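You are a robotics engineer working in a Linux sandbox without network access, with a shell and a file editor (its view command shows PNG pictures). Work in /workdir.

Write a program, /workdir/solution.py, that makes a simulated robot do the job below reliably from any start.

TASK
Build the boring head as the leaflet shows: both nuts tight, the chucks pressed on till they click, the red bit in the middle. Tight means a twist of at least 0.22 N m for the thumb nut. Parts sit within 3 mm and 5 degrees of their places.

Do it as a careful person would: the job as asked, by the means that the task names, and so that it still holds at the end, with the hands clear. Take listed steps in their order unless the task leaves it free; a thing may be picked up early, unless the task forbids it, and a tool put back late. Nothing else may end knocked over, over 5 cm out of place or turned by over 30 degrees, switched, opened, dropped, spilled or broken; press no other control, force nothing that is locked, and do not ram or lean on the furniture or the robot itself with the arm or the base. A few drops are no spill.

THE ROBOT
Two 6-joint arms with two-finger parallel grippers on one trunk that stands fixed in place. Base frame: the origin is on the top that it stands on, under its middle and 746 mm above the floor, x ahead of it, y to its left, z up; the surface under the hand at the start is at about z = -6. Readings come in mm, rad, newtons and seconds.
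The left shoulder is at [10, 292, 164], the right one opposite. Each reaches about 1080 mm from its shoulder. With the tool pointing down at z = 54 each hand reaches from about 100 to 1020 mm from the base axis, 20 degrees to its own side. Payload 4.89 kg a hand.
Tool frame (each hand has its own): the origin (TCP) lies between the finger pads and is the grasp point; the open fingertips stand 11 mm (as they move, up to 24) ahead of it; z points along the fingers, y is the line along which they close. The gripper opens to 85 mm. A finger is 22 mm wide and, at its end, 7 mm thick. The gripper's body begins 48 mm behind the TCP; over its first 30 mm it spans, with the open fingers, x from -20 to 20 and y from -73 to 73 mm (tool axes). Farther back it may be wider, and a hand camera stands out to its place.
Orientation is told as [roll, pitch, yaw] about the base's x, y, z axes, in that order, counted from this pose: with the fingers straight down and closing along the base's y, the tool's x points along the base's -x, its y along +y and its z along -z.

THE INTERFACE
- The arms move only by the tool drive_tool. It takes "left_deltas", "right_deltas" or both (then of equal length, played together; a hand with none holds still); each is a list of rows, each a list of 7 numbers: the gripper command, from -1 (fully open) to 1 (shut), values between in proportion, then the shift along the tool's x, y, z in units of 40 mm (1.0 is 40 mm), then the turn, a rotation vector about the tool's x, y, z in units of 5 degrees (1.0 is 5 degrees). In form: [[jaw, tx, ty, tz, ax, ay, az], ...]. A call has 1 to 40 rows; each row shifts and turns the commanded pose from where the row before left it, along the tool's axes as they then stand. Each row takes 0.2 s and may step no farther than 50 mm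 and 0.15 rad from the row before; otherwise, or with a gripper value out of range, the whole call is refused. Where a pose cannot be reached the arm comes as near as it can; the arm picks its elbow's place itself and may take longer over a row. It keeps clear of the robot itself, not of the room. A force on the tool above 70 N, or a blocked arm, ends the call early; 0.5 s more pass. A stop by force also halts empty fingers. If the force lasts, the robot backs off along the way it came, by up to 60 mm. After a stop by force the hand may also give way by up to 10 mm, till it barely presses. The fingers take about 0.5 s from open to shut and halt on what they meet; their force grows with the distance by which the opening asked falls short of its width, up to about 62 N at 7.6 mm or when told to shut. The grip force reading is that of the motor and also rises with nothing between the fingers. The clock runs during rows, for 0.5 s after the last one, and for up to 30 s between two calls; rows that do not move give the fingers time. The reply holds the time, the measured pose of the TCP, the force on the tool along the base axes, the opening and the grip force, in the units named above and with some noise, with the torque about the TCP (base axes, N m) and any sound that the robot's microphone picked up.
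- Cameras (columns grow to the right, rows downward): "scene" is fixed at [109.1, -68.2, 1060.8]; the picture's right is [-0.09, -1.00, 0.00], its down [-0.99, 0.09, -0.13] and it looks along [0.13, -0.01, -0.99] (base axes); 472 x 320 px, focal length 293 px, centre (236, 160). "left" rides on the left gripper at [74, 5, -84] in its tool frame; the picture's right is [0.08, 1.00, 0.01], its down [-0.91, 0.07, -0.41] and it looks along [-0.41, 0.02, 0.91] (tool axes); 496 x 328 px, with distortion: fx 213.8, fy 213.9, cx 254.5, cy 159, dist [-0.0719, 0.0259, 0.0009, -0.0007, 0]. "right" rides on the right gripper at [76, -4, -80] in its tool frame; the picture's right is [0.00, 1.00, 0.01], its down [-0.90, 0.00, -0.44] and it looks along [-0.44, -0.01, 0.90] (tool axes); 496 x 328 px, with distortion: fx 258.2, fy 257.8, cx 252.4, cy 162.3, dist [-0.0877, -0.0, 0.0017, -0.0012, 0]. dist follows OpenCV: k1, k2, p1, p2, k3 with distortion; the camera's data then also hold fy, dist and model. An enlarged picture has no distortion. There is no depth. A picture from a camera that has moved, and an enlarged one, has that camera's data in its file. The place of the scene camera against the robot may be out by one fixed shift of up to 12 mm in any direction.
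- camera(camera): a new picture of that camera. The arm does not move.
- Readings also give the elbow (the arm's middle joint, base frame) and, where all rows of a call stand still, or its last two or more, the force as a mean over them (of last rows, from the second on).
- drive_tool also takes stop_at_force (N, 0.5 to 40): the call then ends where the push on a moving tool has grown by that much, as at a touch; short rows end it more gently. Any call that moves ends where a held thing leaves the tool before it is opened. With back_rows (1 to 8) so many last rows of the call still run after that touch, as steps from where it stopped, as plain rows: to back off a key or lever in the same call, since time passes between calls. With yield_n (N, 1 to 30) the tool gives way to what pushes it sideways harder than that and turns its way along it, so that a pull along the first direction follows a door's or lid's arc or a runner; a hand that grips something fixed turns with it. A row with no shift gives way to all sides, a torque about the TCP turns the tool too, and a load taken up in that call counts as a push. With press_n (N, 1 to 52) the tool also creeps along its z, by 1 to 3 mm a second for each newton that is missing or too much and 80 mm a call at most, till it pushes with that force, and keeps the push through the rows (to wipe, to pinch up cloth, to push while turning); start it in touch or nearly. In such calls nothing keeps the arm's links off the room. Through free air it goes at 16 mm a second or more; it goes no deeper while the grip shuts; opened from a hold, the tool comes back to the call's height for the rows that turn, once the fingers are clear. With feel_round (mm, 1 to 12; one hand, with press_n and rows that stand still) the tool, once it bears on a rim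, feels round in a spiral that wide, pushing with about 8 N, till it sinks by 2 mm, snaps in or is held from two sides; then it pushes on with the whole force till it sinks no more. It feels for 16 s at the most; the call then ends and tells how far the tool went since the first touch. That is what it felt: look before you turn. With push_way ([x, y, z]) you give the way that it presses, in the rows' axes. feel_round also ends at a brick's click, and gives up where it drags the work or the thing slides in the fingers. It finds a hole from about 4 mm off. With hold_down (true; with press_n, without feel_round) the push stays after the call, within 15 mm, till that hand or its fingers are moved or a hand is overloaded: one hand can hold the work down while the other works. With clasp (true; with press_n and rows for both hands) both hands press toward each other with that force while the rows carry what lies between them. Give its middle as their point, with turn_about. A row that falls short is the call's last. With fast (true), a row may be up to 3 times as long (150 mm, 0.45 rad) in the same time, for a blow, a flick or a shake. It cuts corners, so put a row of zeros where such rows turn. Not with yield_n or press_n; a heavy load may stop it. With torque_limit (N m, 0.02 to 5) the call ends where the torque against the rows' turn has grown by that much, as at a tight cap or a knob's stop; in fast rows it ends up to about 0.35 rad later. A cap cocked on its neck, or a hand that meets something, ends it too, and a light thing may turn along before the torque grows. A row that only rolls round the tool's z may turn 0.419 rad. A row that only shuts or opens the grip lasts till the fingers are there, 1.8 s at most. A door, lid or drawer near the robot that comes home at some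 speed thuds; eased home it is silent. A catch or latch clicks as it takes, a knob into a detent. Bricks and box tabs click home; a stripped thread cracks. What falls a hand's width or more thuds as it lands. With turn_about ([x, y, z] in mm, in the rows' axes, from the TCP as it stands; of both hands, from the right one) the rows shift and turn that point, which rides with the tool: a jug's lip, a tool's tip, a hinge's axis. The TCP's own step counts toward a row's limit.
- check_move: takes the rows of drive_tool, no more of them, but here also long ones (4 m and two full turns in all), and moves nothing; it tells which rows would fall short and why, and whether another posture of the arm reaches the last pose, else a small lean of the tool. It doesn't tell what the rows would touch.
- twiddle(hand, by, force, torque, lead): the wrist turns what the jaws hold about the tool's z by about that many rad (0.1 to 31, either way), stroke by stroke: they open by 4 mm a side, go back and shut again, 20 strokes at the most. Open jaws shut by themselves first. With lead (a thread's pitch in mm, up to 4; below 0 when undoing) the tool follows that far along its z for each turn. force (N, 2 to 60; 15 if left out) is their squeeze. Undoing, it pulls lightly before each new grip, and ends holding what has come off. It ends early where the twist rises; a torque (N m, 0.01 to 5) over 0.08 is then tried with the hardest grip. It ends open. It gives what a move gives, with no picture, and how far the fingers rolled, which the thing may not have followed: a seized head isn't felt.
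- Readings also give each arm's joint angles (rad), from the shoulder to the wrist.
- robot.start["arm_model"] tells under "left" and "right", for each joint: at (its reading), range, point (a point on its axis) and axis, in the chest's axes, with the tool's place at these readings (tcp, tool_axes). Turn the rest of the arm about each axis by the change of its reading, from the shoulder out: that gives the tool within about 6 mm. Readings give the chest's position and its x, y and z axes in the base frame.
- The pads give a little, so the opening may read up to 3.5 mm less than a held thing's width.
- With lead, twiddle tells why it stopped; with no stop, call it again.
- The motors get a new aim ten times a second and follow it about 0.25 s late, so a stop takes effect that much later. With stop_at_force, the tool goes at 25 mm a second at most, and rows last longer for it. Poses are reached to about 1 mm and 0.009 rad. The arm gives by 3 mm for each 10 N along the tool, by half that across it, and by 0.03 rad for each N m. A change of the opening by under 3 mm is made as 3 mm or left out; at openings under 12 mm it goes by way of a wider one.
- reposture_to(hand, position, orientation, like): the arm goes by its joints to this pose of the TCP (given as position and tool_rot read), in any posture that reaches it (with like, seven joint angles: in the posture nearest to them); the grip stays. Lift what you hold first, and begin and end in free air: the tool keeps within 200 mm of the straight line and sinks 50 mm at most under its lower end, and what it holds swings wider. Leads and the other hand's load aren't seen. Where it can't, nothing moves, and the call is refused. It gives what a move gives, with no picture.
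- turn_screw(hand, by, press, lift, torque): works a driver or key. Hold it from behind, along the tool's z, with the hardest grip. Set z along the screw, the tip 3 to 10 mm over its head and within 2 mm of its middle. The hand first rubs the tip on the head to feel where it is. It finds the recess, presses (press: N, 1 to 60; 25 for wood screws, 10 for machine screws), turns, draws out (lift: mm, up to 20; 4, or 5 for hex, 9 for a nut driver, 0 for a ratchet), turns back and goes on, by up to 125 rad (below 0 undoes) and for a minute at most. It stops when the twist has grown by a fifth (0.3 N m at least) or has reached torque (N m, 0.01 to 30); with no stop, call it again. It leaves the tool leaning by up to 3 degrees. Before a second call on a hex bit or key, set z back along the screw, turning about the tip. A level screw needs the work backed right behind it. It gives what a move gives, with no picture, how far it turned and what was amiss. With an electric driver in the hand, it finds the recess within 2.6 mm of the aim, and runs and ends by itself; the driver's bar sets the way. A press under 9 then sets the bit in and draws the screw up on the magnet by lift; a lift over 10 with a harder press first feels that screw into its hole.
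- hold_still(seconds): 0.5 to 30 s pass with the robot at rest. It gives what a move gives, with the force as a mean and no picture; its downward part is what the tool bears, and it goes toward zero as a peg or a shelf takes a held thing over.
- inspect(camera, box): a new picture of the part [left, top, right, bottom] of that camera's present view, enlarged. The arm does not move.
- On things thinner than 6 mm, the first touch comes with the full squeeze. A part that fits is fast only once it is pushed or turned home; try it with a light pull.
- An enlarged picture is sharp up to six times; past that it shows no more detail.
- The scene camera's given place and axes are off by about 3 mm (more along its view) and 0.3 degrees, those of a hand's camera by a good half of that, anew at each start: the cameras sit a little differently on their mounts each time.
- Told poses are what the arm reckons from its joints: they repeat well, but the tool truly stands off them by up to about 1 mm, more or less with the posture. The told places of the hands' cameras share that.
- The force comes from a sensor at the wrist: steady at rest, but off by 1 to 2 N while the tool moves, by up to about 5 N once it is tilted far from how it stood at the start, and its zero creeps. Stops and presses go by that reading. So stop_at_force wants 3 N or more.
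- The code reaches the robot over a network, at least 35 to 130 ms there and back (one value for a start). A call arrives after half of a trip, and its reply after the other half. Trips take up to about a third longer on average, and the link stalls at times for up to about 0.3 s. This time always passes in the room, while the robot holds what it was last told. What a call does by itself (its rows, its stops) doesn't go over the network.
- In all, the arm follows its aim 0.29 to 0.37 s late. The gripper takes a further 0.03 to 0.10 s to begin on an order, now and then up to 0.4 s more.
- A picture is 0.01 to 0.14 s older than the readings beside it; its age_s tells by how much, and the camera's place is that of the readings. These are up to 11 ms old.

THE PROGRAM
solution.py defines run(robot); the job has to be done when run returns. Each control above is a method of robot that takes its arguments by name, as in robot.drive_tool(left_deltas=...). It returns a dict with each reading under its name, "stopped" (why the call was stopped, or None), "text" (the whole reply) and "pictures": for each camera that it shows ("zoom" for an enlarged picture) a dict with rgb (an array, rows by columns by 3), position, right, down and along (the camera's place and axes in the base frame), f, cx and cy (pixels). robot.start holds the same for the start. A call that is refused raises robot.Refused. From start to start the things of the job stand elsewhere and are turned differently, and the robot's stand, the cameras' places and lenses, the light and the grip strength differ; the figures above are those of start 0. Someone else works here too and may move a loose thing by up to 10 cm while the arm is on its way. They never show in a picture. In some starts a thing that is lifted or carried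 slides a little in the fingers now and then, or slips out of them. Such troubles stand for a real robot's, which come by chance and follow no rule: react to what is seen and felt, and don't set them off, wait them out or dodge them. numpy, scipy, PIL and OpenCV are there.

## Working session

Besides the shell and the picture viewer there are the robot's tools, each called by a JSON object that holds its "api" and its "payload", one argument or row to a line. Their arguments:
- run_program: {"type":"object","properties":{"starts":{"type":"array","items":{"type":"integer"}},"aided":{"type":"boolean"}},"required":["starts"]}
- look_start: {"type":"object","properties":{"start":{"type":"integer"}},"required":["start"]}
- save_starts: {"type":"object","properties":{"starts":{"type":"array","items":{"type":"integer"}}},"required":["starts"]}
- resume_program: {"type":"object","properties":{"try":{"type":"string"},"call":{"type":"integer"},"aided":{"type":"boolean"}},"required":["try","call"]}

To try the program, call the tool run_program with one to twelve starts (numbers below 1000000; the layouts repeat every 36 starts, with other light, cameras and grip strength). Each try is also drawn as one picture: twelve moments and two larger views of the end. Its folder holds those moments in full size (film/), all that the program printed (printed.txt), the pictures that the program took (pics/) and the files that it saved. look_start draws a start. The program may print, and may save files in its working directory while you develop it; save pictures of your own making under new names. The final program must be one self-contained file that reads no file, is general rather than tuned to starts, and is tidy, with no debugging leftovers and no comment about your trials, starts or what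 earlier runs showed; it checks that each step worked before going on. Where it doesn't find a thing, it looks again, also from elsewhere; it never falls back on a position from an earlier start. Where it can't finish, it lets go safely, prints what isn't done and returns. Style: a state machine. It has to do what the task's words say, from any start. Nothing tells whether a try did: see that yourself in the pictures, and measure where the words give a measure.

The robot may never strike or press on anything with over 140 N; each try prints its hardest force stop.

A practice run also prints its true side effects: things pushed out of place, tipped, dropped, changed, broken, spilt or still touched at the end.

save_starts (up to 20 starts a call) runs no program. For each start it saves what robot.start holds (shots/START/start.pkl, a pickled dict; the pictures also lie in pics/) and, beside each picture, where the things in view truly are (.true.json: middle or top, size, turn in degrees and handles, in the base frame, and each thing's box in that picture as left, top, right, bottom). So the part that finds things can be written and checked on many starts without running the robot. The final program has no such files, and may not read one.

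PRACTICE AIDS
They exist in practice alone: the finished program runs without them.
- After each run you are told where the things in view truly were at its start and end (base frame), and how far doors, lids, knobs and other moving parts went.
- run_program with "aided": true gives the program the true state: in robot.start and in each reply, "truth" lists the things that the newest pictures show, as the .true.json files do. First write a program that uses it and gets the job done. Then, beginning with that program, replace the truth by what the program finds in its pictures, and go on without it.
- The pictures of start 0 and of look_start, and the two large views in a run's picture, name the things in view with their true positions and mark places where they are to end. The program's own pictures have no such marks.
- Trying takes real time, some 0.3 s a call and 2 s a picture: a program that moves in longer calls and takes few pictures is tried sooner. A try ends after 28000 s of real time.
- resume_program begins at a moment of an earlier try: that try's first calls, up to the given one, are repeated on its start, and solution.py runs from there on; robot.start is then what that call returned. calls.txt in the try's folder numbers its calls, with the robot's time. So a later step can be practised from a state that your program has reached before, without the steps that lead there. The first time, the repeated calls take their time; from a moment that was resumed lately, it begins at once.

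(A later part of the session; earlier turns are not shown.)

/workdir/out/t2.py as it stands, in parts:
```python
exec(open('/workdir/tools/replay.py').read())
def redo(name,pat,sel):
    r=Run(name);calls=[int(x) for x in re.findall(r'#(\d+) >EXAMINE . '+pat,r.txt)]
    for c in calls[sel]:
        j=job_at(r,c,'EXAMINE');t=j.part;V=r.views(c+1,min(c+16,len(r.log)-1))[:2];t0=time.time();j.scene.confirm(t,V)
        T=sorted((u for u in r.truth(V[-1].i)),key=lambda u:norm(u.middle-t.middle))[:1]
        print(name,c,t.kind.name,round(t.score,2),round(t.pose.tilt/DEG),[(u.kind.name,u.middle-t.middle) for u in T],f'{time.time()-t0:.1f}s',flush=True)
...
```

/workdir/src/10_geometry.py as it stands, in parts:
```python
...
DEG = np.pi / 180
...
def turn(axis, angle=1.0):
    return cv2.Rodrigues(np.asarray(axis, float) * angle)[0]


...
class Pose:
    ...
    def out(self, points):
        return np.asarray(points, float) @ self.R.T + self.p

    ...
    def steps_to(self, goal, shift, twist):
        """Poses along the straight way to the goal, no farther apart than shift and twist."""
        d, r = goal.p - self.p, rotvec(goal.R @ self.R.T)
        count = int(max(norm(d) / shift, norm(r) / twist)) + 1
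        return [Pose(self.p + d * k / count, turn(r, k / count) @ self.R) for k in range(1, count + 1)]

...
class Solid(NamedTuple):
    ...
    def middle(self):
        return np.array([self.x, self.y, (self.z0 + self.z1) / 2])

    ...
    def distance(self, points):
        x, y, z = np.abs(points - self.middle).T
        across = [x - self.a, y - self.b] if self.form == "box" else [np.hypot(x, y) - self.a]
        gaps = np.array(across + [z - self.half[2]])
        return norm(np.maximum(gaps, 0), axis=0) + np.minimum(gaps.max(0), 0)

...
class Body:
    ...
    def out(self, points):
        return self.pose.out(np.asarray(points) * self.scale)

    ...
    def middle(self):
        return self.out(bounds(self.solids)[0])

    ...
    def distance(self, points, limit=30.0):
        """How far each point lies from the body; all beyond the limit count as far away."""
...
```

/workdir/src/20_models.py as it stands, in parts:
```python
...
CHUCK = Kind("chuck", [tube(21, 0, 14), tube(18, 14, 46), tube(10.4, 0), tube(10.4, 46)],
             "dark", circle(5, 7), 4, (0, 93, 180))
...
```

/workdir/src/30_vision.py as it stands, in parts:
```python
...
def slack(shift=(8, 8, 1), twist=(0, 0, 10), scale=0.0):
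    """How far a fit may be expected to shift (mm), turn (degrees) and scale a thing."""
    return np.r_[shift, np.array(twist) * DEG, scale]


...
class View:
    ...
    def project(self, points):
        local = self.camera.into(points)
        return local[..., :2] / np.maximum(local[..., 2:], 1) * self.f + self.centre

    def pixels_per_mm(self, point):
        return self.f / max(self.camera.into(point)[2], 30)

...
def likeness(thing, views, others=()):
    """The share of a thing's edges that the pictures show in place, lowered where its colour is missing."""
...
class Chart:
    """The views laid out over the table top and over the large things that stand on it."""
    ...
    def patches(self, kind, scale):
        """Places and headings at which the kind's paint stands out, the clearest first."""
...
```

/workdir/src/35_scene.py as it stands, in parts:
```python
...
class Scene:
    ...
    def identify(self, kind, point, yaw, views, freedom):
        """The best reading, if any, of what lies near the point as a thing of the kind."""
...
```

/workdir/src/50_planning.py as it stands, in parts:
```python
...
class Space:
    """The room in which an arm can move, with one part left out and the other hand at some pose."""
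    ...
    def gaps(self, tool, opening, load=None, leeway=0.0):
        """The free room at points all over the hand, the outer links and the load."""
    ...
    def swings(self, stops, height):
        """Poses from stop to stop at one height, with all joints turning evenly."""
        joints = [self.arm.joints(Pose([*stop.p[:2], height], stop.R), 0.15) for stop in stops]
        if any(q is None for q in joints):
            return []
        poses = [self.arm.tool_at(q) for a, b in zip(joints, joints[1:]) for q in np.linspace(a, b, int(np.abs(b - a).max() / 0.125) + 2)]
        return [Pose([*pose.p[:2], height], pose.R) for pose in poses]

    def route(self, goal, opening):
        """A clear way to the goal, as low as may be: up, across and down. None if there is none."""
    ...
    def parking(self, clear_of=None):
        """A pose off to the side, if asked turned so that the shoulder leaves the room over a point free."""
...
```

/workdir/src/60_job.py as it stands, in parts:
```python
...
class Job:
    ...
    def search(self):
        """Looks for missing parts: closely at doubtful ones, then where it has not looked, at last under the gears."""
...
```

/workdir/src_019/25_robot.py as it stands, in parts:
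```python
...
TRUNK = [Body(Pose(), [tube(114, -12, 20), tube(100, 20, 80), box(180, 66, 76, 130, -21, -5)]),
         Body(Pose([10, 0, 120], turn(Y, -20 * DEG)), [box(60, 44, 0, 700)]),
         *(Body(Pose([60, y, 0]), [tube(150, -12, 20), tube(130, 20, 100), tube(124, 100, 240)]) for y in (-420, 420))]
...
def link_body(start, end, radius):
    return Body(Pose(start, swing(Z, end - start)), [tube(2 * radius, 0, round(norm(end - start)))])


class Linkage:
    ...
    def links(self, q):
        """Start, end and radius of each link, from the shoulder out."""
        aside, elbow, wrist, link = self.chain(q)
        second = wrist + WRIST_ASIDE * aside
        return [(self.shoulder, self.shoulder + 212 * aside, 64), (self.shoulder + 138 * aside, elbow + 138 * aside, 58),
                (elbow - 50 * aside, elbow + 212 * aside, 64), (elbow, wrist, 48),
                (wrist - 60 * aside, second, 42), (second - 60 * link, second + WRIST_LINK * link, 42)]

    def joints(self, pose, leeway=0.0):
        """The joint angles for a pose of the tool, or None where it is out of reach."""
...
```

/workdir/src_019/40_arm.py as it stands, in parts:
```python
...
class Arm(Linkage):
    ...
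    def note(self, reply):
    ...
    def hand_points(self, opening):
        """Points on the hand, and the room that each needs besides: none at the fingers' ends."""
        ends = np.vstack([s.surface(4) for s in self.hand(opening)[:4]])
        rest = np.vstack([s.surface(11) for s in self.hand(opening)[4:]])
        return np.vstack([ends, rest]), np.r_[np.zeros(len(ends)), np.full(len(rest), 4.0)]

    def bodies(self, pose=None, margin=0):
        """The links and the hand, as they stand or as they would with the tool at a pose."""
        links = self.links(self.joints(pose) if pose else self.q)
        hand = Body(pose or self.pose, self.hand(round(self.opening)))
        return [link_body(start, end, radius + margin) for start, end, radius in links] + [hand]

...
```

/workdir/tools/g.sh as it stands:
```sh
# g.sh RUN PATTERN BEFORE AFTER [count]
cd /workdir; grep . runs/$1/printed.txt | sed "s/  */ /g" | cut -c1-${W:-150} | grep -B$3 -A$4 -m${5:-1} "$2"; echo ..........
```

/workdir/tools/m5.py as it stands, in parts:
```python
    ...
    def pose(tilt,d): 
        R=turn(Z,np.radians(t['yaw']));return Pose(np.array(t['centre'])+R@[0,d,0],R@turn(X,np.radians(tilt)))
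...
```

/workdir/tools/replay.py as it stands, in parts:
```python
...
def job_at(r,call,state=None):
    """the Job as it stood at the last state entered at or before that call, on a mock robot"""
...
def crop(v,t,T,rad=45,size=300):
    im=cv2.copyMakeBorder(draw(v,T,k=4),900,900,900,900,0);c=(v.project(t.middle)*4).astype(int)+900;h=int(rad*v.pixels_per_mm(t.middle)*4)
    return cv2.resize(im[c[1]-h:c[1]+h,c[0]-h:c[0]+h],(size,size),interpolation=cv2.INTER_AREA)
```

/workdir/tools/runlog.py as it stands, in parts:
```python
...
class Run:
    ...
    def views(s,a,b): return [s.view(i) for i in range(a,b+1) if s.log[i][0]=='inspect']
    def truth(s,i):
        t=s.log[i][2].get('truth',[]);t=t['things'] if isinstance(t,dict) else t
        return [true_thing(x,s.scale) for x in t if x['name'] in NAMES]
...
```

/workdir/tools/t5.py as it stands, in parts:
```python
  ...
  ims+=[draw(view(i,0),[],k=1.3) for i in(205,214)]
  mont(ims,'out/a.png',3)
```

```bash
cd /workdir && export OMP_NUM_THREADS=1 OPENBLAS_NUM_THREADS=1; grep -m1 found runs/020_start14/printed.txt | tr ';' '\n' | grep chuck; cat > out/t.py <<'E'
exec(open('/workdir/tools/replay.py').read())
ims=[]
def show(name,kind,xy,a,b,n=6):
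    r=Run(name);j=job_at(r,b);T=[t for i in range(a,b) for t in r.truth(i) if t.kind is kind and norm(t.middle[:2]-xy)<12];t=T[-1]
    V=[v for v in r.views(a,b) if np.all(np.abs(v.project(t.middle)-v.size/2)<v.size/2-10)];V=sorted(V,key=lambda v:-v.pixels_per_mm(t.middle))[:n];row=[]
    for v in V:
        x=j.scene.identify(kind,t.out(kind.mark.mean(0)),0,[v],slack());P=[round(norm((p-t.out(kind.mark.mean(0)))[:2])) for p,_ in islice(Chart([v],j.scene).patches(kind,t.scale),12)]
        print(name,v.i,round(likeness(t,[v],j.scene.large),2),[(round(float(u.score),2),round(norm(u.middle-t.middle))) for u in x],P);row.append(crop(v,t,[],55,260))
    ims.append(np.hstack(row+[0*row[0]]*(n-len(row))))
show('020_start14',CHUCK,[344,-255],0,320);show('020_start14',CHUCK,[98,-58],0,320);show('020_start14',CHUCK,[226,-122],0,320)
r=Run('020_start16');c=int(re.findall(r'#(\d+) >EXAMINE',r.txt.split('DOUBT:  chuck 0.52')[0])[-1]);show('020_start16',CHUCK,[363,-382],c,c+10)
cv2.imwrite('out/a.png',np.vstack(ims))
E
python3 out/t.py
```

```text
 chuck 0.64 [ 344.7 -254.6    4.1] t93 y-87
 chuck 0.47 [ 223.5 -121.1    4.4] t93 y3
 washer 0.63 [ 372.8 -193.9   24.2] t0 y-0 LACKS ['spindle', 'chuck']
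020_start14 127 0.06 [(0.1, 5)] [178, 217, 258, 262, 181, 199, 88, 180, 200, 121, 249, 197]
020_start14 260 0.63 [(0.67, 1)] [7, 77, 48, 79, 39, 73, 33, 101, 88, 83, 71, 109]
020_start14 159 0.0 [(0.0, 30)] [175, 260, 248, 178, 259, 178, 236, 194, 266, 93, 83, 221]
020_start14 209 0.55 [(0.63, 1)] [7, 46, 251, 24, 262, 259, 278, 88, 290, 264, 44, 120]
020_start14 239 0.26 [(0.62, 3)] [7, 84, 145, 125, 120, 130, 111, 28, 5, 103, 93, 83]
020_start14 41 0.22 [(0.57, 3)] [9, 184, 294, 260, 251, 186, 184, 49, 32, 263, 77, 17]
020_start14 58 0.22 [(0.27, 3)] [215, 246, 176, 188, 169, 274, 204, 223, 208, 178, 228, 163]
020_start14 55 0.47 [(0.6, 1)] [107, 169, 229, 252, 254, 188, 198, 204, 16, 223, 247, 197]
020_start14 87 0.31 [(0.35, 1)] [243, 104, 217, 277, 92, 253, 38, 214, 213, 240, 264, 208]
020_start14 84 0.65 [(0.72, 1)] [262, 237, 275, 181, 163, 251, 99, 39, 10, 219, 214, 231]
020_start14 75 0.63 [(0.7, 1)] [207, 232, 174, 10, 205, 252, 95, 188, 275, 108, 223, 176]
020_start14 29 0.29 [(0.7, 3)] [385, 170, 10, 221, 249, 89, 109, 436, 194, 185, 281, 10]
020_start14 117 0.69 [(0.75, 1)] [73, 4, 50, 61, 29, 32, 36, 18, 41, 19, 9, 10]
020_start14 269 0.76 [(0.78, 0)] [67, 3, 56, 95, 27, 98, 27, 45, 109, 33, 82, 64]
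020_start14 114 0.72 [(0.74, 0)] [1, 64, 59, 53, 25, 40, 42, 33, 32, 12, 72, 26]
020_start14 266 0.66 [(0.72, 1)] [2, 59, 96, 28, 45, 95, 90, 33, 62, 77, 40, 80]
020_start14 78 0.62 [(0.75, 1)] [3, 94, 60, 145, 29, 48, 86, 40, 225, 132, 114, 102]
020_start14 52 0.52 [(0.69, 1)] [5, 220, 48, 100, 209, 8, 60, 198, 60, 188, 72, 181]
020_start16 735 0.3 [(0.42, 1)] [17, 72, 5, 76, 70, 17, 32, 24, 74, 15, 64, 78]
020_start16 732 0.45 [(0.62, 1)] [4, 15, 81, 10, 86, 73, 77, 74, 69, 86]
020_start16 738 0.47 [(0.5, 0)] [238, 117, 292, 243, 207, 295, 216, 218, 222, 217, 225, 238]
```

View /workdir/out/a.png

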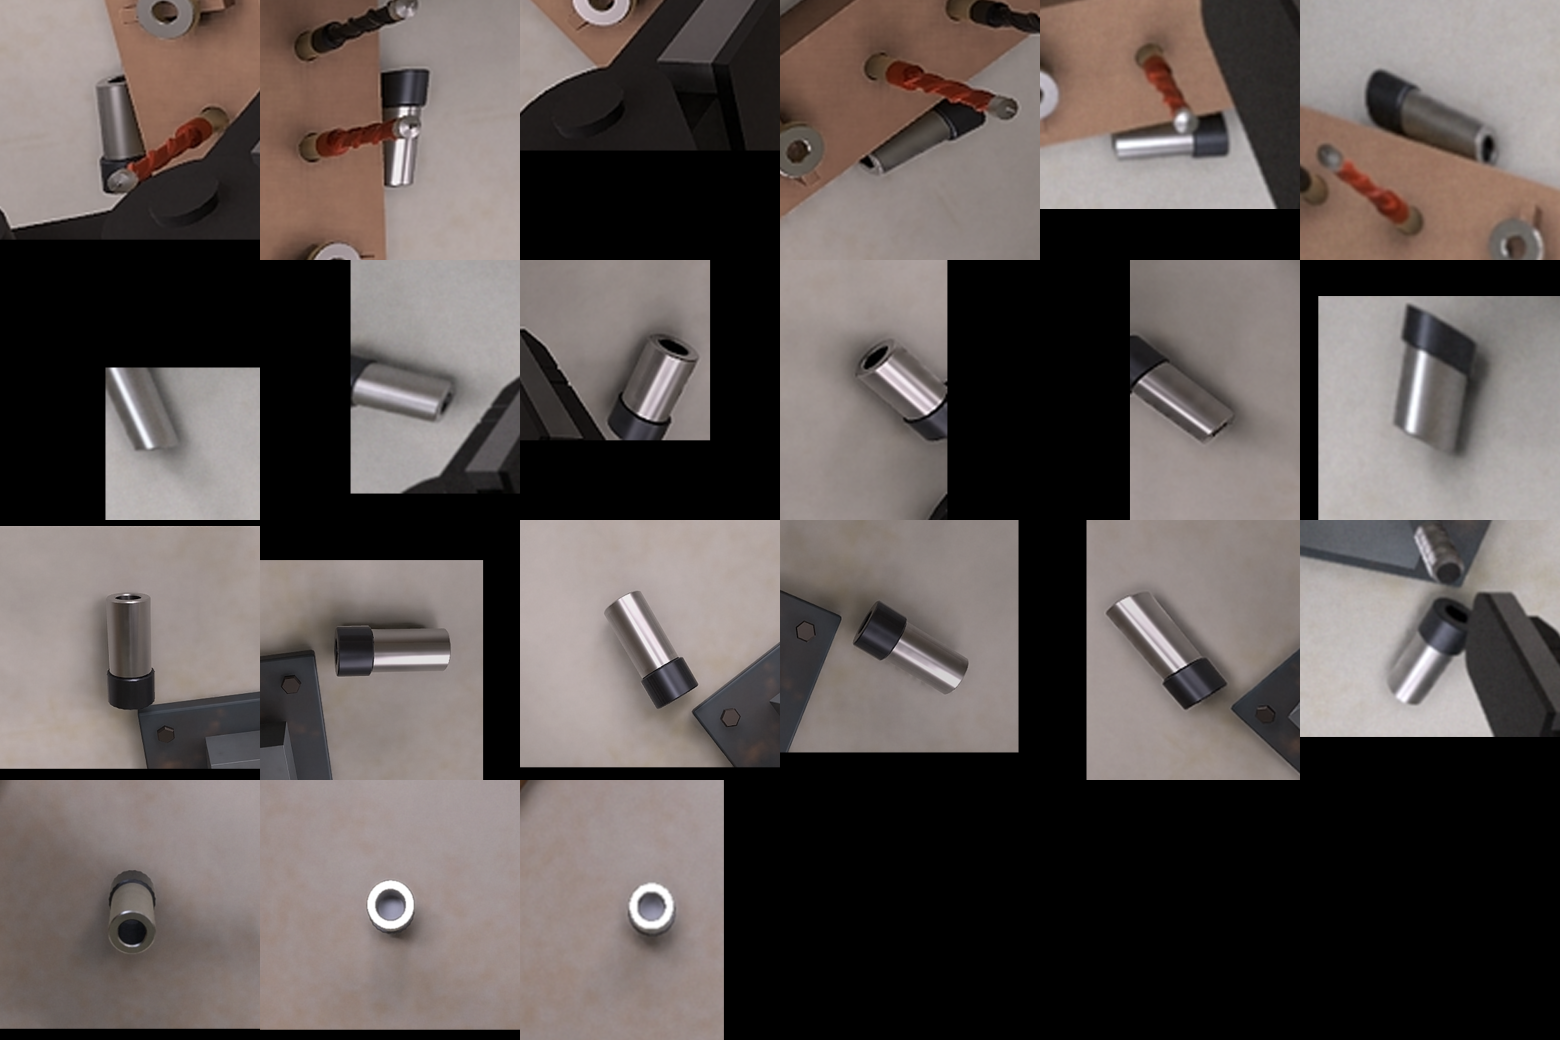

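```bash
cd /workdir && grep -E "found|confirm" runs/020_start14/printed.txt | sed 's/  */ /g' | cut -c1-170 | tail -n +2 | head -40
```

```text
 confirm spindle 0.60 [355.7 340. 11.2] t113 y-169 moved [0.9 0.7 0. ] TRUE[-0.7 -0. -1.2] t113
 confirm chuck 0.77 [ 226.4 -122.1 4.7] t93 y6 moved [ 2.9 -1. 0.3] TRUE[-0.4 0.1 -0.7] t93
 found housing 1.00 [272.3 19. 34.3] t0 y103; leaflet 0.55 [606. -16.1 125.7] t60 y-163; stand 0.71 [260.9 294.1 4.3] t0 y103; rack 0.58 [ 381.8 -232.6 7.9] t0 y103; cove
 found housing 1.00 [272.3 19. 34.3] t0 y103; leaflet 0.55 [606. -16.1 125.7] t60 y-163; stand 0.71 [260.9 294.1 4.3] t0 y103; rack 0.58 [ 381.8 -232.6 7.9] t0 y103; cove
 confirm chuck 0.00 [ 335.8 -108.3 10.5] t93 y105 moved [0. 0. 0.] TRUE[-109.8 -13.7 -6.5] t93
 found housing 1.00 [272.3 19. 34.3] t0 y103; leaflet 0.55 [606. -16.1 125.7] t60 y-163; stand 0.71 [260.9 294.1 4.3] t0 y103; rack 0.58 [ 381.8 -232.6 7.9] t0 y103; cove
 found housing 1.00 [272.3 19. 34.3] t0 y103; leaflet 0.55 [606. -16.1 125.7] t60 y-163; stand 0.71 [260.9 294.1 4.3] t0 y103; rack 0.58 [ 381.8 -232.6 7.9] t0 y103; cove
 found housing 1.00 [272.3 19. 34.3] t0 y103; leaflet 0.55 [606. -16.1 125.7] t60 y-163; stand 0.71 [260.9 294.1 4.3] t0 y103; rack 0.58 [ 381.8 -232.6 7.9] t0 y103; cove
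 found housing 1.00 [272.3 19. 34.3] t0 y103; leaflet 0.55 [606. -16.1 125.7] t60 y-163; stand 0.71 [260.9 294.1 4.3] t0 y103; rack 0.58 [ 381.8 -232.6 7.9] t0 y103; cove
 found housing 1.00 [272.3 19. 34.3] t0 y103; leaflet 0.55 [606. -16.1 125.7] t60 y-163; stand 0.71 [260.9 294.1 4.3] t0 y103; rack 0.58 [ 381.8 -232.6 7.9] t0 y103; cove
 found housing 1.00 [272.3 19. 34.3] t0 y103; leaflet 0.55 [606. -16.1 125.7] t60 y-163; stand 0.71 [260.9 294.1 4.3] t0 y103; rack 0.58 [ 381.8 -232.6 7.9] t0 y103; cove
 found housing 1.00 [272.3 19. 34.3] t0 y103; leaflet 0.55 [606. -16.1 125.7] t60 y-163; stand 0.71 [260.9 294.1 4.3] t0 y103; rack 0.58 [ 381.8 -232.6 7.9] t0 y103; cove
 found housing 1.00 [272.3 19. 34.3] t0 y103; leaflet 0.55 [606. -16.1 125.7] t60 y-163; stand 0.71 [260.9 294.1 4.3] t0 y103; rack 0.58 [ 381.8 -232.6 7.9] t0 y103; cove
 confirm chuck 0.41 [136.7 352.7 4.7] t93 y-0 moved [-9. 7.4 -0. ] TRUE[ -38.7 -410.7 -0.7] t93
 found housing 1.00 [272.3 19. 34.3] t0 y103; leaflet 0.55 [606. -16.1 125.7] t60 y-163; stand 0.71 [260.9 294.1 4.3] t0 y103; rack 0.58 [ 381.8 -232.6 7.9] t0 y103; cove
 found housing 1.00 [272.3 19. 34.3] t0 y103; leaflet 0.55 [606. -16.1 125.7] t60 y-163; stand 0.71 [260.9 294.1 4.3] t0 y103; rack 0.58 [ 381.8 -232.6 7.9] t0 y103; cove
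 confirm chuck 0.00 [397.2 -0.6 34.7] t93 y-85 moved [0. 0. 0.] TRUE[-171.2 -121.4 -30.7] t93
 found housing 1.00 [272.3 19. 34.3] t0 y103; leaflet 0.55 [606. -16.1 125.7] t60 y-163; stand 0.71 [260.9 294.1 4.3] t0 y103; rack 0.58 [ 381.8 -232.6 7.9] t0 y103; cove
 confirm chuck 0.42 [266.8 140.8 4.7] t93 y12 moved [-23. -4.7 -18.7] TRUE[-168.8 -198.8 -0.7] t93
 found housing 1.00 [272.3 19. 34.3] t0 y103; leaflet 0.55 [606. -16.1 125.7] t60 y-163; stand 0.71 [260.9 294.1 4.3] t0 y103; rack 0.58 [ 381.8 -232.6 7.9] t0 y103; cove
 confirm chuck 0.34 [417.3 167.7 47.7] t180 y-144 moved [0. 0. 0.] TRUE[-191.3 -289.7 -43.7] t93
 found housing 1.00 [272.3 19. 34.3] t0 y103; leaflet 0.55 [606. -16.1 125.7] t60 y-163; stand 0.71 [260.9 294.1 4.3] t0 y103; rack 0.58 [ 381.8 -232.6 7.9] t0 y103; cove
 found housing 1.00 [272.3 19. 34.3] t0 y103; leaflet 0.55 [606. -16.1 125.7] t60 y-163; stand 0.71 [260.9 294.1 4.3] t0 y103; rack 0.58 [ 381.8 -232.6 7.9] t0 y103; cove
 confirm chuck 0.42 [275.9 -93.8 10.3] t93 y-167 moved [11. 14. -0.6] TRUE[-49.9 -28.2 -6.3] t93
 found housing 1.00 [272.3 19. 34.3] t0 y103; leaflet 0.55 [606. -16.1 125.7] t60 y-163; stand 0.71 [260.9 294.1 4.3] t0 y103; rack 0.58 [ 381.8 -232.6 7.9] t0 y103; cove
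 confirm chuck 0.36 [-20. 505.3 4.7] t93 y-177 moved [0. 0. 0.] TRUE[ 118. -563.3 -0.7] t93
 found housing 1.00 [272.3 19. 34.3] t0 y103; leaflet 0.55 [606. -16.1 125.7] t60 y-163; stand 0.71 [260.9 294.1 4.3] t0 y103; rack 0.58 [ 381.8 -232.6 7.9] t0 y103; cove
 found housing 1.00 [272.3 19. 34.3] t0 y103; leaflet 0.55 [606. -16.1 125.7] t60 y-163; stand 0.71 [260.9 294.1 4.3] t0 y103; rack 0.58 [ 381.8 -232.6 7.9] t0 y103; cove
 confirm chuck 0.00 [436.3 -90.8 17.5] t0 y-0 moved [0. 0. 0.] TRUE[ -92.3 -164.2 -13.5] t93
 found housing 1.00 [272.3 19. 34.3] t0 y103; leaflet 0.55 [606. -16.1 125.7] t60 y-163; stand 0.71 [260.9 294.1 4.3] t0 y103; rack 0.58 [ 381.8 -232.6 7.9] t0 y103; cove
 confirm chuck 0.00 [ 69.7 524.9 4.7] t93 y-91 moved [0. 0. 0.] TRUE[ 28.3 -582.9 -0.7] t93
```

```bash
cd /workdir && W=200 sh tools/g.sh 020_start18 "no way to park" 7 5 | grep -v found; W=200 sh tools/g.sh 020_start12 "no way to park" 6 3;  W=200 sh tools/g.sh 020_start15 "PICK: the right hand has no way to take the chuck" 12 0 2;  W=200 sh tools/g.sh 020_start15 "no way to take the washer" 6 0; W=200 sh tools/g.sh 020_start18 "shut to 0.0" 7 0;  W=200 sh tools/g.sh 020_start18 "no way to take" 6 0; W=200 sh tools/g.sh 020_start19 "no way to take" 6 0 2; W=200 sh tools/g.sh 020_start16 "no way to take" 6 0
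```

```text
532s #356 >EXAMINE r bearing
 plans 2 0.3s 36.8 (26, 6, 90, 7) o41 False
 plans 0 0.1s
 confirm bearing 0.00 [ 234.6 -374.2 27.8] t90 y76 moved [0. 0. 0.] TRUE[ 26.4 339.2 -3.8] t0
DOUBT: bearing 0.00 [ 234.6 -374.2 27.8] t90 y76
554s #364 >SEARCH l bearing
 x 5 right hand would fall short: row 4, 5 (row 4: the arm would meet the other arm; short by 30.0 mm and 0.087 rad; no clear posture reaches the last pose
SEARCH: there is no way to park the left arm
554s #365 >RECOVER r bearing
557s #367 >SEARCH r bearing
 x 5 right hand would fall short: row 4, 5 (row 4: the arm would meet the other arm; short by 30.0 mm and 0.087 rad; no clear posture reaches the last pose
SEARCH: there is no way to park the left arm
557s #368 >RECOVER r bearing
..........
 #632 dr stop_4 p[155.2 152. 19.6] F[0 0 0] o19.0 TOUCH ['hardest press of base, trunk or arm so far: 61 N']
 #633 dr p[155.1 152. 19.6] F[ 0 -1 -1] o35.7 ['hardest press of base, trunk or arm so far: 61 N']
 #634 dr p[155.2 152. 89.9] F[ 0 0 -1] o35.7 ['hardest press of base, trunk or arm so far: 61 N']
1580s #634 >EXAMINE r chuck
 plans 39 2.5s 35.9 (18, 30, 90, 7) o33 False
 plans 50 3.3s 35.4 (18, 30, 90, 7) o33 False
EXAMINE: there is no way to park the right arm
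1580s #634 >RECOVER l chuck
 #635 dr p[380. 518.3 404.4] F[ 0 0 -1] o85.3 ['hardest press of base, trunk or arm so far: 61 N']
 #636 dr p[380. 518.3 404.3] F[ 0 0 -1] o85.3 ['hardest press of base, trunk or arm so far: 61 N']
..........
The chuck at +0 mm is seated.
 checked TRUE[ 0.1 -0.1 0.4] t0
1526s #737 >EXAMINE r chuck
 plans 0 1.8s
 plans 1 0.4s 42.7 (46, 23, 90, 5) o59 False
 confirm chuck 0.67 [ 181.7 -424. 8.9] t93 y-65 moved [-0.3 0.1 -0.1] TRUE[0.3 0. 0.1] t93
1543s #743 >APPROACH r chuck
 plans 1 0.4s 42.5 (46, 23, 90, 5) o59 False
 confirm chuck 0.67 [ 181.9 -423.8 8.9] t93 y-65 moved [0.2 0.2 0. ] TRUE[ 0.1 -0.2 0.1] t93
1550s #746 >PICK r chuck
 plans 1 0.4s 41.6 (46, 23, 90, 5) o59 False
 x 2 right hand would fall short: row 2 (row 2: the arm would meet the robot's body; short by 54.0 mm and 0.0 rad; another posture of the arm reaches the l
PICK: the right hand has no way to take the chuck
1550s #747 >RECOVER r chuck
1554s #749 >EXAMINE r chuck
 plans 0 1.7s
 plans 1 0.4s 41.7 (46, 23, 90, 5) o59 False
 confirm chuck 0.65 [ 181.6 -424. 8.9] t93 y-65 moved [-0.3 -0.2 0. ] TRUE[0.4 0. 0.1] t93
1566s #755 >APPROACH r chuck
 plans 1 0.5s 42.5 (46, 23, 90, 5) o59 False
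 confirm chuck 0.65 [ 182. -423.8 8.9] t93 y-65 moved [0.3 0.2 0. ] TRUE[ 0. -0.2 0.1] t93
1573s #758 >PICK r chuck
 plans 1 0.4s 41.6 (46, 23, 90, 5) o59 False
 x 3 right hand would fall short: row 3 (row 3: the arm would meet the robot's body; short by 55.0 mm and 0.0 rad; another posture of the arm reaches the l
PICK: the right hand has no way to take the chuck
..........
 confirm washer 0.73 [ 340. -310.4 22.6] t20 y-82 moved [-0.1 -0.3 -1.6] TRUE[0. 0.4 1.4] t20
688s #457 >APPROACH r washer
 plans 14 0.7s 5.9 (22, 1.1, 0, 0) o35 True
 confirm washer 0.75 [ 339.9 -310.3 23.1] t20 y-115 moved [-0.1 0.1 0.5] TRUE[0.1 0.3 0.9] t20
695s #460 >PICK r washer
 plans 0 0.1s
PICK: the right hand has no way to take the washer
..........
 confirm bearing 0.83 [219.9 77.9 -0.1] t0 y0 moved [ 0.9 -0. 0.5] TRUE[0.1 0.1 0.1] t0
344s #234 >APPROACH l bearing
 plans 11 0.2s 1.3 (26, 5, 0, 0) o41 True
 confirm bearing 0.83 [219.9 77.8 -0.1] t0 y0 moved [-0. -0.1 0. ] TRUE[0.1 0.2 0.1] t0
347s #237 >PICK l bearing
 plans 11 0.2s 1.3 (26, 5, 0, 0) o41 True
 #240 dr stop_5 p[219.5 78. 22.7] F[0 1 1] o41.2 
PICK: the fingers shut to 0.0 mm, which is not the bearing's width
..........
438s #294 >EXAMINE l bearing
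 plans 8 0.6s 38.9 (12, 6, 90, 4) o26 False
 plans 6 0.3s 39.1 (12, 6, 90, 4) o26 False
 confirm bearing 0.55 [ 267.5 -148.6 7.3] t92 y76 moved [ 14.8 10.6 -20.4] TRUE[ -6.5 113.6 16.7] t0
454s #302 >APPROACH r bearing
 plans 0 0.1s
APPROACH: the right hand has no way to take the bearing
..........
 confirm bearing 0.79 [ 154.8 -336.2 -2.2] t0 y0 moved [ 0.2 -0.3 -1.4] TRUE[0.2 0.2 0.2] t0
309s #195 >APPROACH r bearing
 plans 3 0.2s 21.6 (26, 13.4, 45, 5.7) o39 False
 x 21 right hand would fall short: row 14, 15, 16, 17, 18 (row 14: the arm would meet the robot's body; short by 4.0 mm and 0.105 rad; another posture of th
 x 21 right hand would fall short: row 18 (row 18: the arm would meet the robot's body; short by 5.0 mm and 0.14 rad; another posture of the arm reaches the
 x 21 right hand would fall short: row 18 (row 18: the arm would meet the robot's body; short by 2.0 mm and 0.07 rad; another posture of the arm reaches the
APPROACH: the right hand has no way to take the bearing
--
313s #200 >EXAMINE r bearing
 plans 6 0.9s 19.7 (26, 13.9, 30, 8) o39 False
 plans 3 0.2s 21.6 (26, 13.4, 45, 5.7) o39 False
 confirm bearing 0.75 [ 154.9 -335.6 -2.2] t0 y0 moved [0.1 0.7 0. ] TRUE[ 0.1 -0.4 0.2] t0
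336s #209 >APPROACH l bearing
 plans 6 0.8s 19.3 (26, 13.9, 30, 8) o39 False
APPROACH: the left hand has no way to take the bearing
..........
 x 7 right hand would fall short: row 7 (row 7: the arm would meet the other arm; short by 55.0 mm and 0.017 rad; no clear posture reaches the last pose fr
 x 7 right hand would fall short: row 5, 6, 7 (row 5: the arm would meet the robot's body; short by 2.0 mm and 0.087 rad; no clear posture reaches the last
 x 7 right hand would fall short: row 7 (row 7: the arm would meet the other arm; short by 54.0 mm and 0.017 rad; no clear posture reaches the last pose fr
 x 9 right hand would fall short: row 8, 9 (row 8: the arm would meet the other arm; short by 0.0 mm and 0.087 rad; no clear posture reaches the last pose 
 x 7 right hand would fall short: row 7 (row 7: the arm would meet the other arm; short by 55.0 mm and 0.052 rad; no clear posture reaches the last pose fr
 x 11 right hand would fall short: row 10, 11 (row 10: the arm would meet the other arm; short by 0.0 mm and 0.087 rad; no clear posture reaches the last po
APPROACH: the right hand has no way to take the bearing
..........
```

```bash
cd /workdir && grep -c "hardest press" runs/0{15,19,20}_*/printed.txt | grep -v ":0"; W=200 sh tools/g.sh 020_start12 "hardest press" 10 3; cat runs/0{15,19,20}_*/printed.txt | grep "^     x" | sed 's/.*(row [0-9]*: //; s/;.*//' | sort | uniq -c; for d in runs/020_*; do echo -n "$d $(grep -c "other arm" $d/printed.txt)/$(grep -c "robot's body" $d/printed.txt); "; done
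```

```text
runs/020_start12/printed.txt:115
1480s #614 >EXAMINE r chuck
 plans 9 3.8s 17.4 (18, 24, 46, -0.5) o33 False
 plans 34 6.4s 17.3 (18, 24, 46, -0.5) o33 False
 confirm chuck 0.72 [ 116.5 -146.8 3.6] t93 y-100 moved [1.7 0.8 2. ] TRUE[ 0.5 -0.2 -0.6] t93
1516s #620 >APPROACH r chuck
 plans 54 8.3s 35.8 (18, 30, 90, 7) o33 False
 confirm chuck 0.75 [ 116.4 -146.7 3.6] t93 y-100 moved [-0.1 0.1 0. ] TRUE[ 0.6 -0.3 -0.6] t93
1539s #623 >PICK r chuck
 plans 54 8.2s 35.6 (18, 30, 90, 7) o33 False
 #626 dr stop_5 p[ 118.5 -138.6 19.3] F[0 0 0] o33.3 
 #629 dr p[ 118.3 -137. 88. ] F[ 1 0 -2] o19.0 ['the right forearm leant on something, up to 61 N', 'hardest press of base, trunk or arm so far: 61 N']
1563s #629 >LAY_DOWN r chuck
 #631 dr p[154.9 153.5 55.3] F[ 0 0 -1] o19.0 ['the right forearm leant on something, up to 61 N', 'hardest press of base, trunk or arm so far: 61 N']
 #632 dr stop_4 p[155.2 152. 19.6] F[0 0 0] o19.0 TOUCH ['hardest press of base, trunk or arm so far: 61 N']
..........
      1      x 32 right hand would fall short: row 1, 2, 3, 4, 5, 6, 7, 8, 9, 10, 11, 12, 13, 14, 15, 16, 17, 18, 19, 20, 21, 22, 23, 24, 25, 26, 27, 28, 31, 32 (row 1:
      1 the
      2 the arm wou
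      1 the arm would m
      1 the arm would meet 
      1 the arm would meet the 
      1 the arm would meet the other ar
     53 the arm would meet the other arm
     57 the arm would meet the robot's body
runs/020_start1 2/27; runs/020_start10 0/0; runs/020_start12 0/0; runs/020_start14 0/0; runs/020_start15 0/4; runs/020_start16 5/7; runs/020_start17 0/0; runs/020_start18 8/0; runs/020_start19 0/5; runs/020_start5 0/4; runs/020_start7 0/0; runs/020_start8 0/0; 
```

View /workdir/runs/020_start18/film.png

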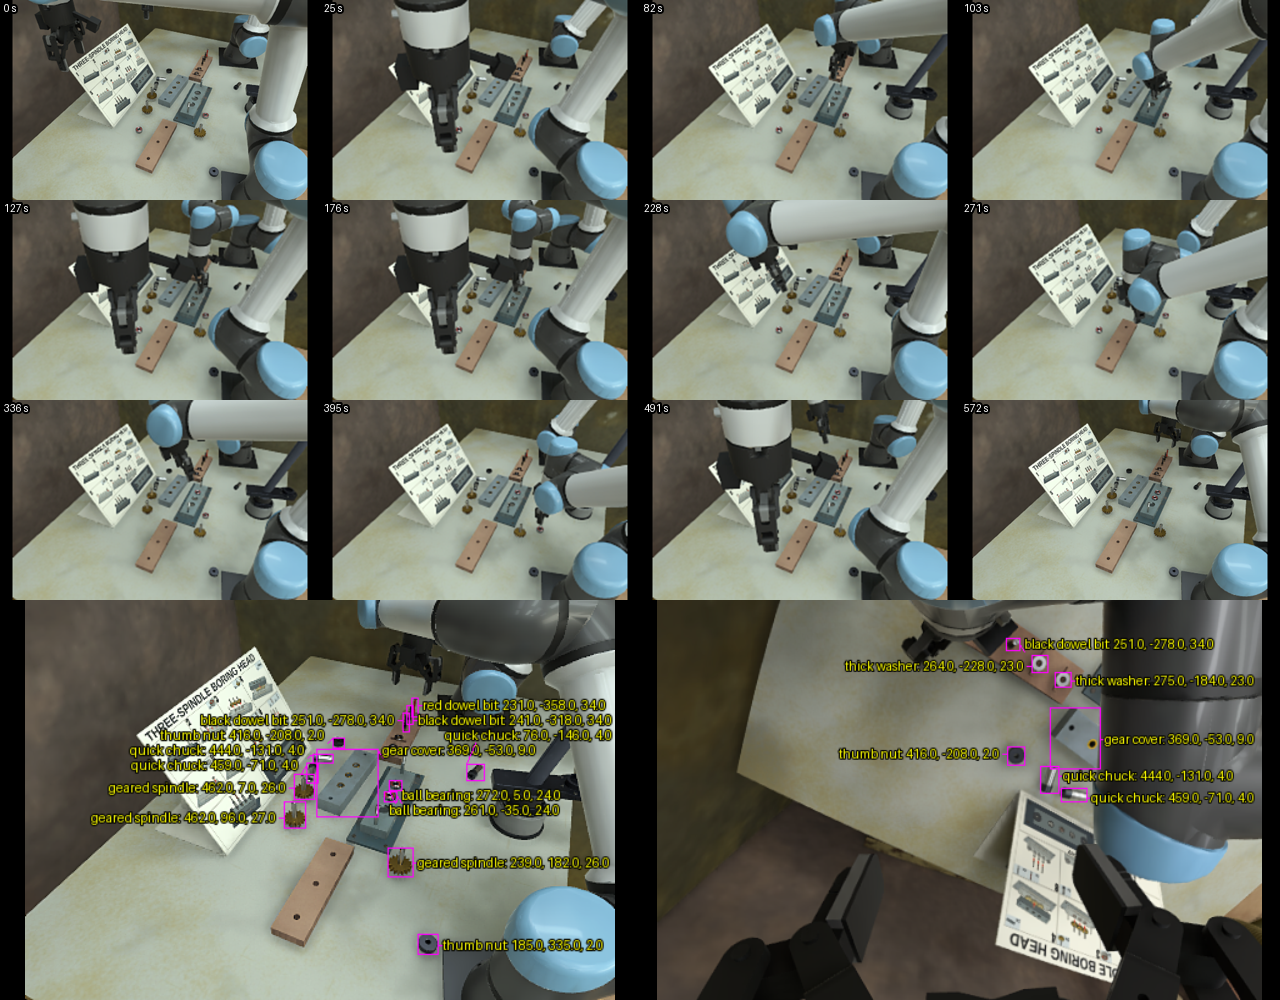

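```bash
cd /workdir && export OMP_NUM_THREADS=1 OPENBLAS_NUM_THREADS=1; cat > out/t.py <<'E'
exec(open('/workdir/tools/replay.py').read())
r=Run('020_start12');j=job_at(r,624,'PICK')
print('bench',j.scene.bench.p,j.scene.bench.yaw/DEG)
for i in range(619,633):
    n,k,e=r.log[i]
    if n=='drive_tool':
        for a in r.arms.values(): a.note(e)
        a=r.arms['right'];L=a.links(a.q)
        pts=np.linspace(L[3][0],L[3][1],30)
        print(i,len(k['right_deltas']),a.pose.p.round(),a.pose.z,'x',a.pose.R[:,0],'q',a.q,'model',a.joints(a.pose,.3),'elbow',L[3][0].round(),'wrist',L[3][1].round(),'fore-gap',[round(b.distance(pts,300).min()-48) for b in TRUNK+j.scene.fixtures+[a.bodies()[-1]]],[l for l in e['text'].split('\n') if 'leant' in l])
print(r.arms['left'].pose.p,a.lens.p)
E
python3 out/t.py; ls runs/020_start12/film
```

```text
bench [293.96   1.59  -7.31] -11.582002556996873
619 15 [ 104. -135.   79.] [ 0.33 -0.18 -0.93] x [-0.8   0.46 -0.37] q [ 1.26 -0.19  2.52  2.25  1.95  1.79] model [ 1.26 -0.19  2.52  2.25  1.95  1.8 ] elbow [  35. -498.  581.] wrist [ 123. -226.  312.] fore-gap [220, 201, 102, 951, 56, 951, 70] []
622 21 [ 117. -136.   74.] [-0.01 -0.05 -1.  ] x [-0.17 -0.98  0.05] q [ 0.91 -0.32  2.57  2.2   1.6  -0.49] model [ 0.91 -0.32  2.57  2.21  1.6  -0.49] elbow [ -22. -527.  567.] wrist [ 164. -285.  321.] fore-gap [279, 273, 83, 951, 16, 951, 78] []
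625 3 [ 118. -136.   75.] [-0.01 -0.05 -1.  ] x [-0.17 -0.98  0.05] q [ 0.91 -0.32  2.57  2.2   1.6  -0.49] model [ 0.91 -0.32  2.57  2.2   1.6  -0.49] elbow [ -22. -526.  567.] wrist [ 165. -284.  322.] fore-gap [279, 273, 85, 951, 17, 951, 77] []
626 14 [ 118. -138.   19.] [-0.01 -0.05 -1.  ] x [-0.16 -0.99  0.05] q [ 0.91 -0.14  2.66  2.48  1.6  -0.5 ] model [ 0.91 -0.13  2.66  2.48  1.6  -0.5 ] elbow [  24. -466.  585.] wrist [ 164. -287.  266.] fore-gap [251, 264, 54, 951, 85, 951, 77] []
627 1 [ 118. -138.   19.] [-0.01 -0.05 -1.  ] x [-0.16 -0.99  0.05] q [ 0.91 -0.14  2.66  2.48  1.6  -0.5 ] model [ 0.91 -0.14  2.66  2.48  1.6  -0.5 ] elbow [  24. -466.  585.] wrist [ 164. -287.  265.] fore-gap [251, 264, 54, 951, 85, 951, 78] []
628 4 [ 118. -136.   75.] [-0.01 -0.05 -1.  ] x [-0.17 -0.98  0.05] q [ 0.91 -0.32  2.57  2.2   1.59 -0.49] model [ 0.91 -0.32  2.57  2.2   1.59 -0.49] elbow [ -22. -525.  568.] wrist [ 166. -285.  321.] fore-gap [279, 273, 84, 951, 18, 951, 77] []
629 2 [ 118. -137.   88.] [-0.02 -0.06 -1.  ] x [-0.17 -0.98  0.06] q [ 0.91 -0.35  2.54  2.13  1.59 -0.49] model [ 0.91 -0.35  2.54  2.13  1.59 -0.49] elbow [ -30. -535.  563.] wrist [ 167. -284.  336.] fore-gap [287, 276, 94, 951, 6, 951, 78] ['the right forearm leant on something, up to 61 N']
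631 20 [155. 154.  55.] [-0.04  0.04 -1.  ] x [-0.87  0.5   0.05] q [1.15 0.4  1.9  2.31 1.52 1.68] model [1.15 0.4  1.9  2.31 1.52 1.68] elbow [ 127. -269.  555.] wrist [246.  -1. 295.] fore-gap [194, 201, 257, 951, 951, 951, 78] ['the right forearm leant on something, up to 61 N']
632 14 [155. 152.  19.] [-0.05  0.03 -1.  ] x [-0.87  0.5   0.06] q [1.15 0.46 1.92 2.39 1.51 1.67] model [1.15 0.46 1.92 2.39 1.52 1.67] elbow [ 138. -248.  545.] wrist [248.  -1. 261.] fore-gap [174, 193, 254, 951, 951, 951, 78] []
[380.  518.4 404.3] [ 80.8  -5.3 -86.3]
00_0s.png
01_55s.png
02_101s.png
03_200s.png
04_287s.png
05_448s.png
06_616s.png
07_947s.png
08_1160s.png
09_1433s.png
10_1698s.png
11_2015s.png
```

```bash
cd /workdir && export OMP_NUM_THREADS=1 OPENBLAS_NUM_THREADS=1; cat >> tools/replay.py <<'E'
def who(sp,tool,opening=85,load=None):
    B=sp.bodies;out=[]
    if sp.arm.joints(tool,.15) is None: return 'ik',sp.arm.joints(tool,9)
    g=sp.gaps(tool,opening,load,.15);i=int(g.argmin());M,R=sp.middles,sp.radii;w='self/table'
    for k,b in enumerate(B):
        sp.bodies=B[:k]+B[k+1:];sp.middles=np.delete(M,k,0);sp.radii=np.delete(R,k)
        if sp.gaps(tool,opening,load,.15)[i]>g[i]+.01: w=getattr(getattr(b,'kind',0),'name',f'body{k-len(B)}')
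    sp.bodies,sp.middles,sp.radii=B,M,R
    return round(g[i]),w,(f'link{(i-len(g)+36)//9+2}' if i>=len(g)-36 else 'hand')
E
cat > out/t.py <<'E'
exec(open('/workdir/tools/replay.py').read())
for name,c,k in(('020_start18',364,0),('020_start12',634,1)):
    r=Run(name);j=job_at(r,c);a=j.arms[k];sp=Space(a,j.scene);print(name,a.pose.p,a.q,'other',a.other.pose.p,a.other.q,'start',who(sp,a.pose))
    for goal in (sp.parking(),sp.parking(j.part.middle)):
        print(' goal',goal.p,who(sp,goal),sp.route(goal,85) is not None)
        for h in (300,404,500):
            P=a.pose.steps_to(Pose([*a.pose.p[:2],h],a.pose.R),40,1)+sp.swings([a.pose,goal],h);print('  ',h,len(P),[(i,w) for i,p in enumerate(P) for w in [who(sp,p)] if w[0]=='ik' or w[0]<12][:6])
# how near does my model put the arm where the robot refuses?
import collections
for d in sorted(glob.glob('runs/0[12][590]_*/log.pkl')):
    name=d.split('/')[1]
    if name[:3]=='010' or 'would meet' not in open(f'runs/{name}/printed.txt').read(): continue
    r=Run(name);last=-99;out=[]
    for i,(n,k,e) in enumerate(r.log):
        if 'left_position' in e and n!='check_move':
            for a in r.arms.values(): a.note(e)
        m=n=='check_move' and re.search(r'\(row (\d+): the arm would meet the (\w+)',e['text'])
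        if m and i>last+6:
            last=i;h='left' if 'left_deltas' in k else 'right';a=r.arms[h];P=a.pose
            for row in np.array(k[h+'_deltas'][:int(m[1])]): P=P*Pose(row[1:4]*40,turn(row[4:],5*DEG))
            q=a.joints(P,9);L=a.links(q);pts=[np.linspace(s,t,15) for s,t,_ in L]+[P.out(a.hand_points(85)[0])];rad=[l[2] for l in L]+[0]
            B=a.other.bodies() if m[2]=='other' else TRUNK
            c=[(round(b.distance(p,400).min()-rr),li,bi) for li,(p,rr) in enumerate(zip(pts,rad)) if li for bi,b in enumerate(B) if not(m[2]!='other' and li==1 and bi>1)]
            own=[(round(link_body(*L[bi]).distance(pts[li],400).min()-rad[li]),li,bi) for li,bi in((6,0),(6,1),(6,3),(5,0),(5,1),(4,0),(4,1))]
            print(name[:3],name[9:],i,h[0],m[2],P.p.round(),q.round(1),min(c),'own',min(own))
E
python3 out/t.py
```

```text
020_start18 [ 246.9 -358.2  103.5] [1.17 0.82 1.03 1.85 1.57 2.21] other [ 379.7 -315.   403.9] [-0.09 -0.41  1.74  1.33  1.57 -0.41] start (36, 'body-1', 'link4')Traceback (most recent call last):
  File "/workdir/out/t.py", line 4, in <module>
    for goal in (sp.parking(),sp.parking(j.part.middle)):
                                         ^^^^^^^^^^^^^
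AttributeError: 'NoneType' object has no attribute 'middle'
```

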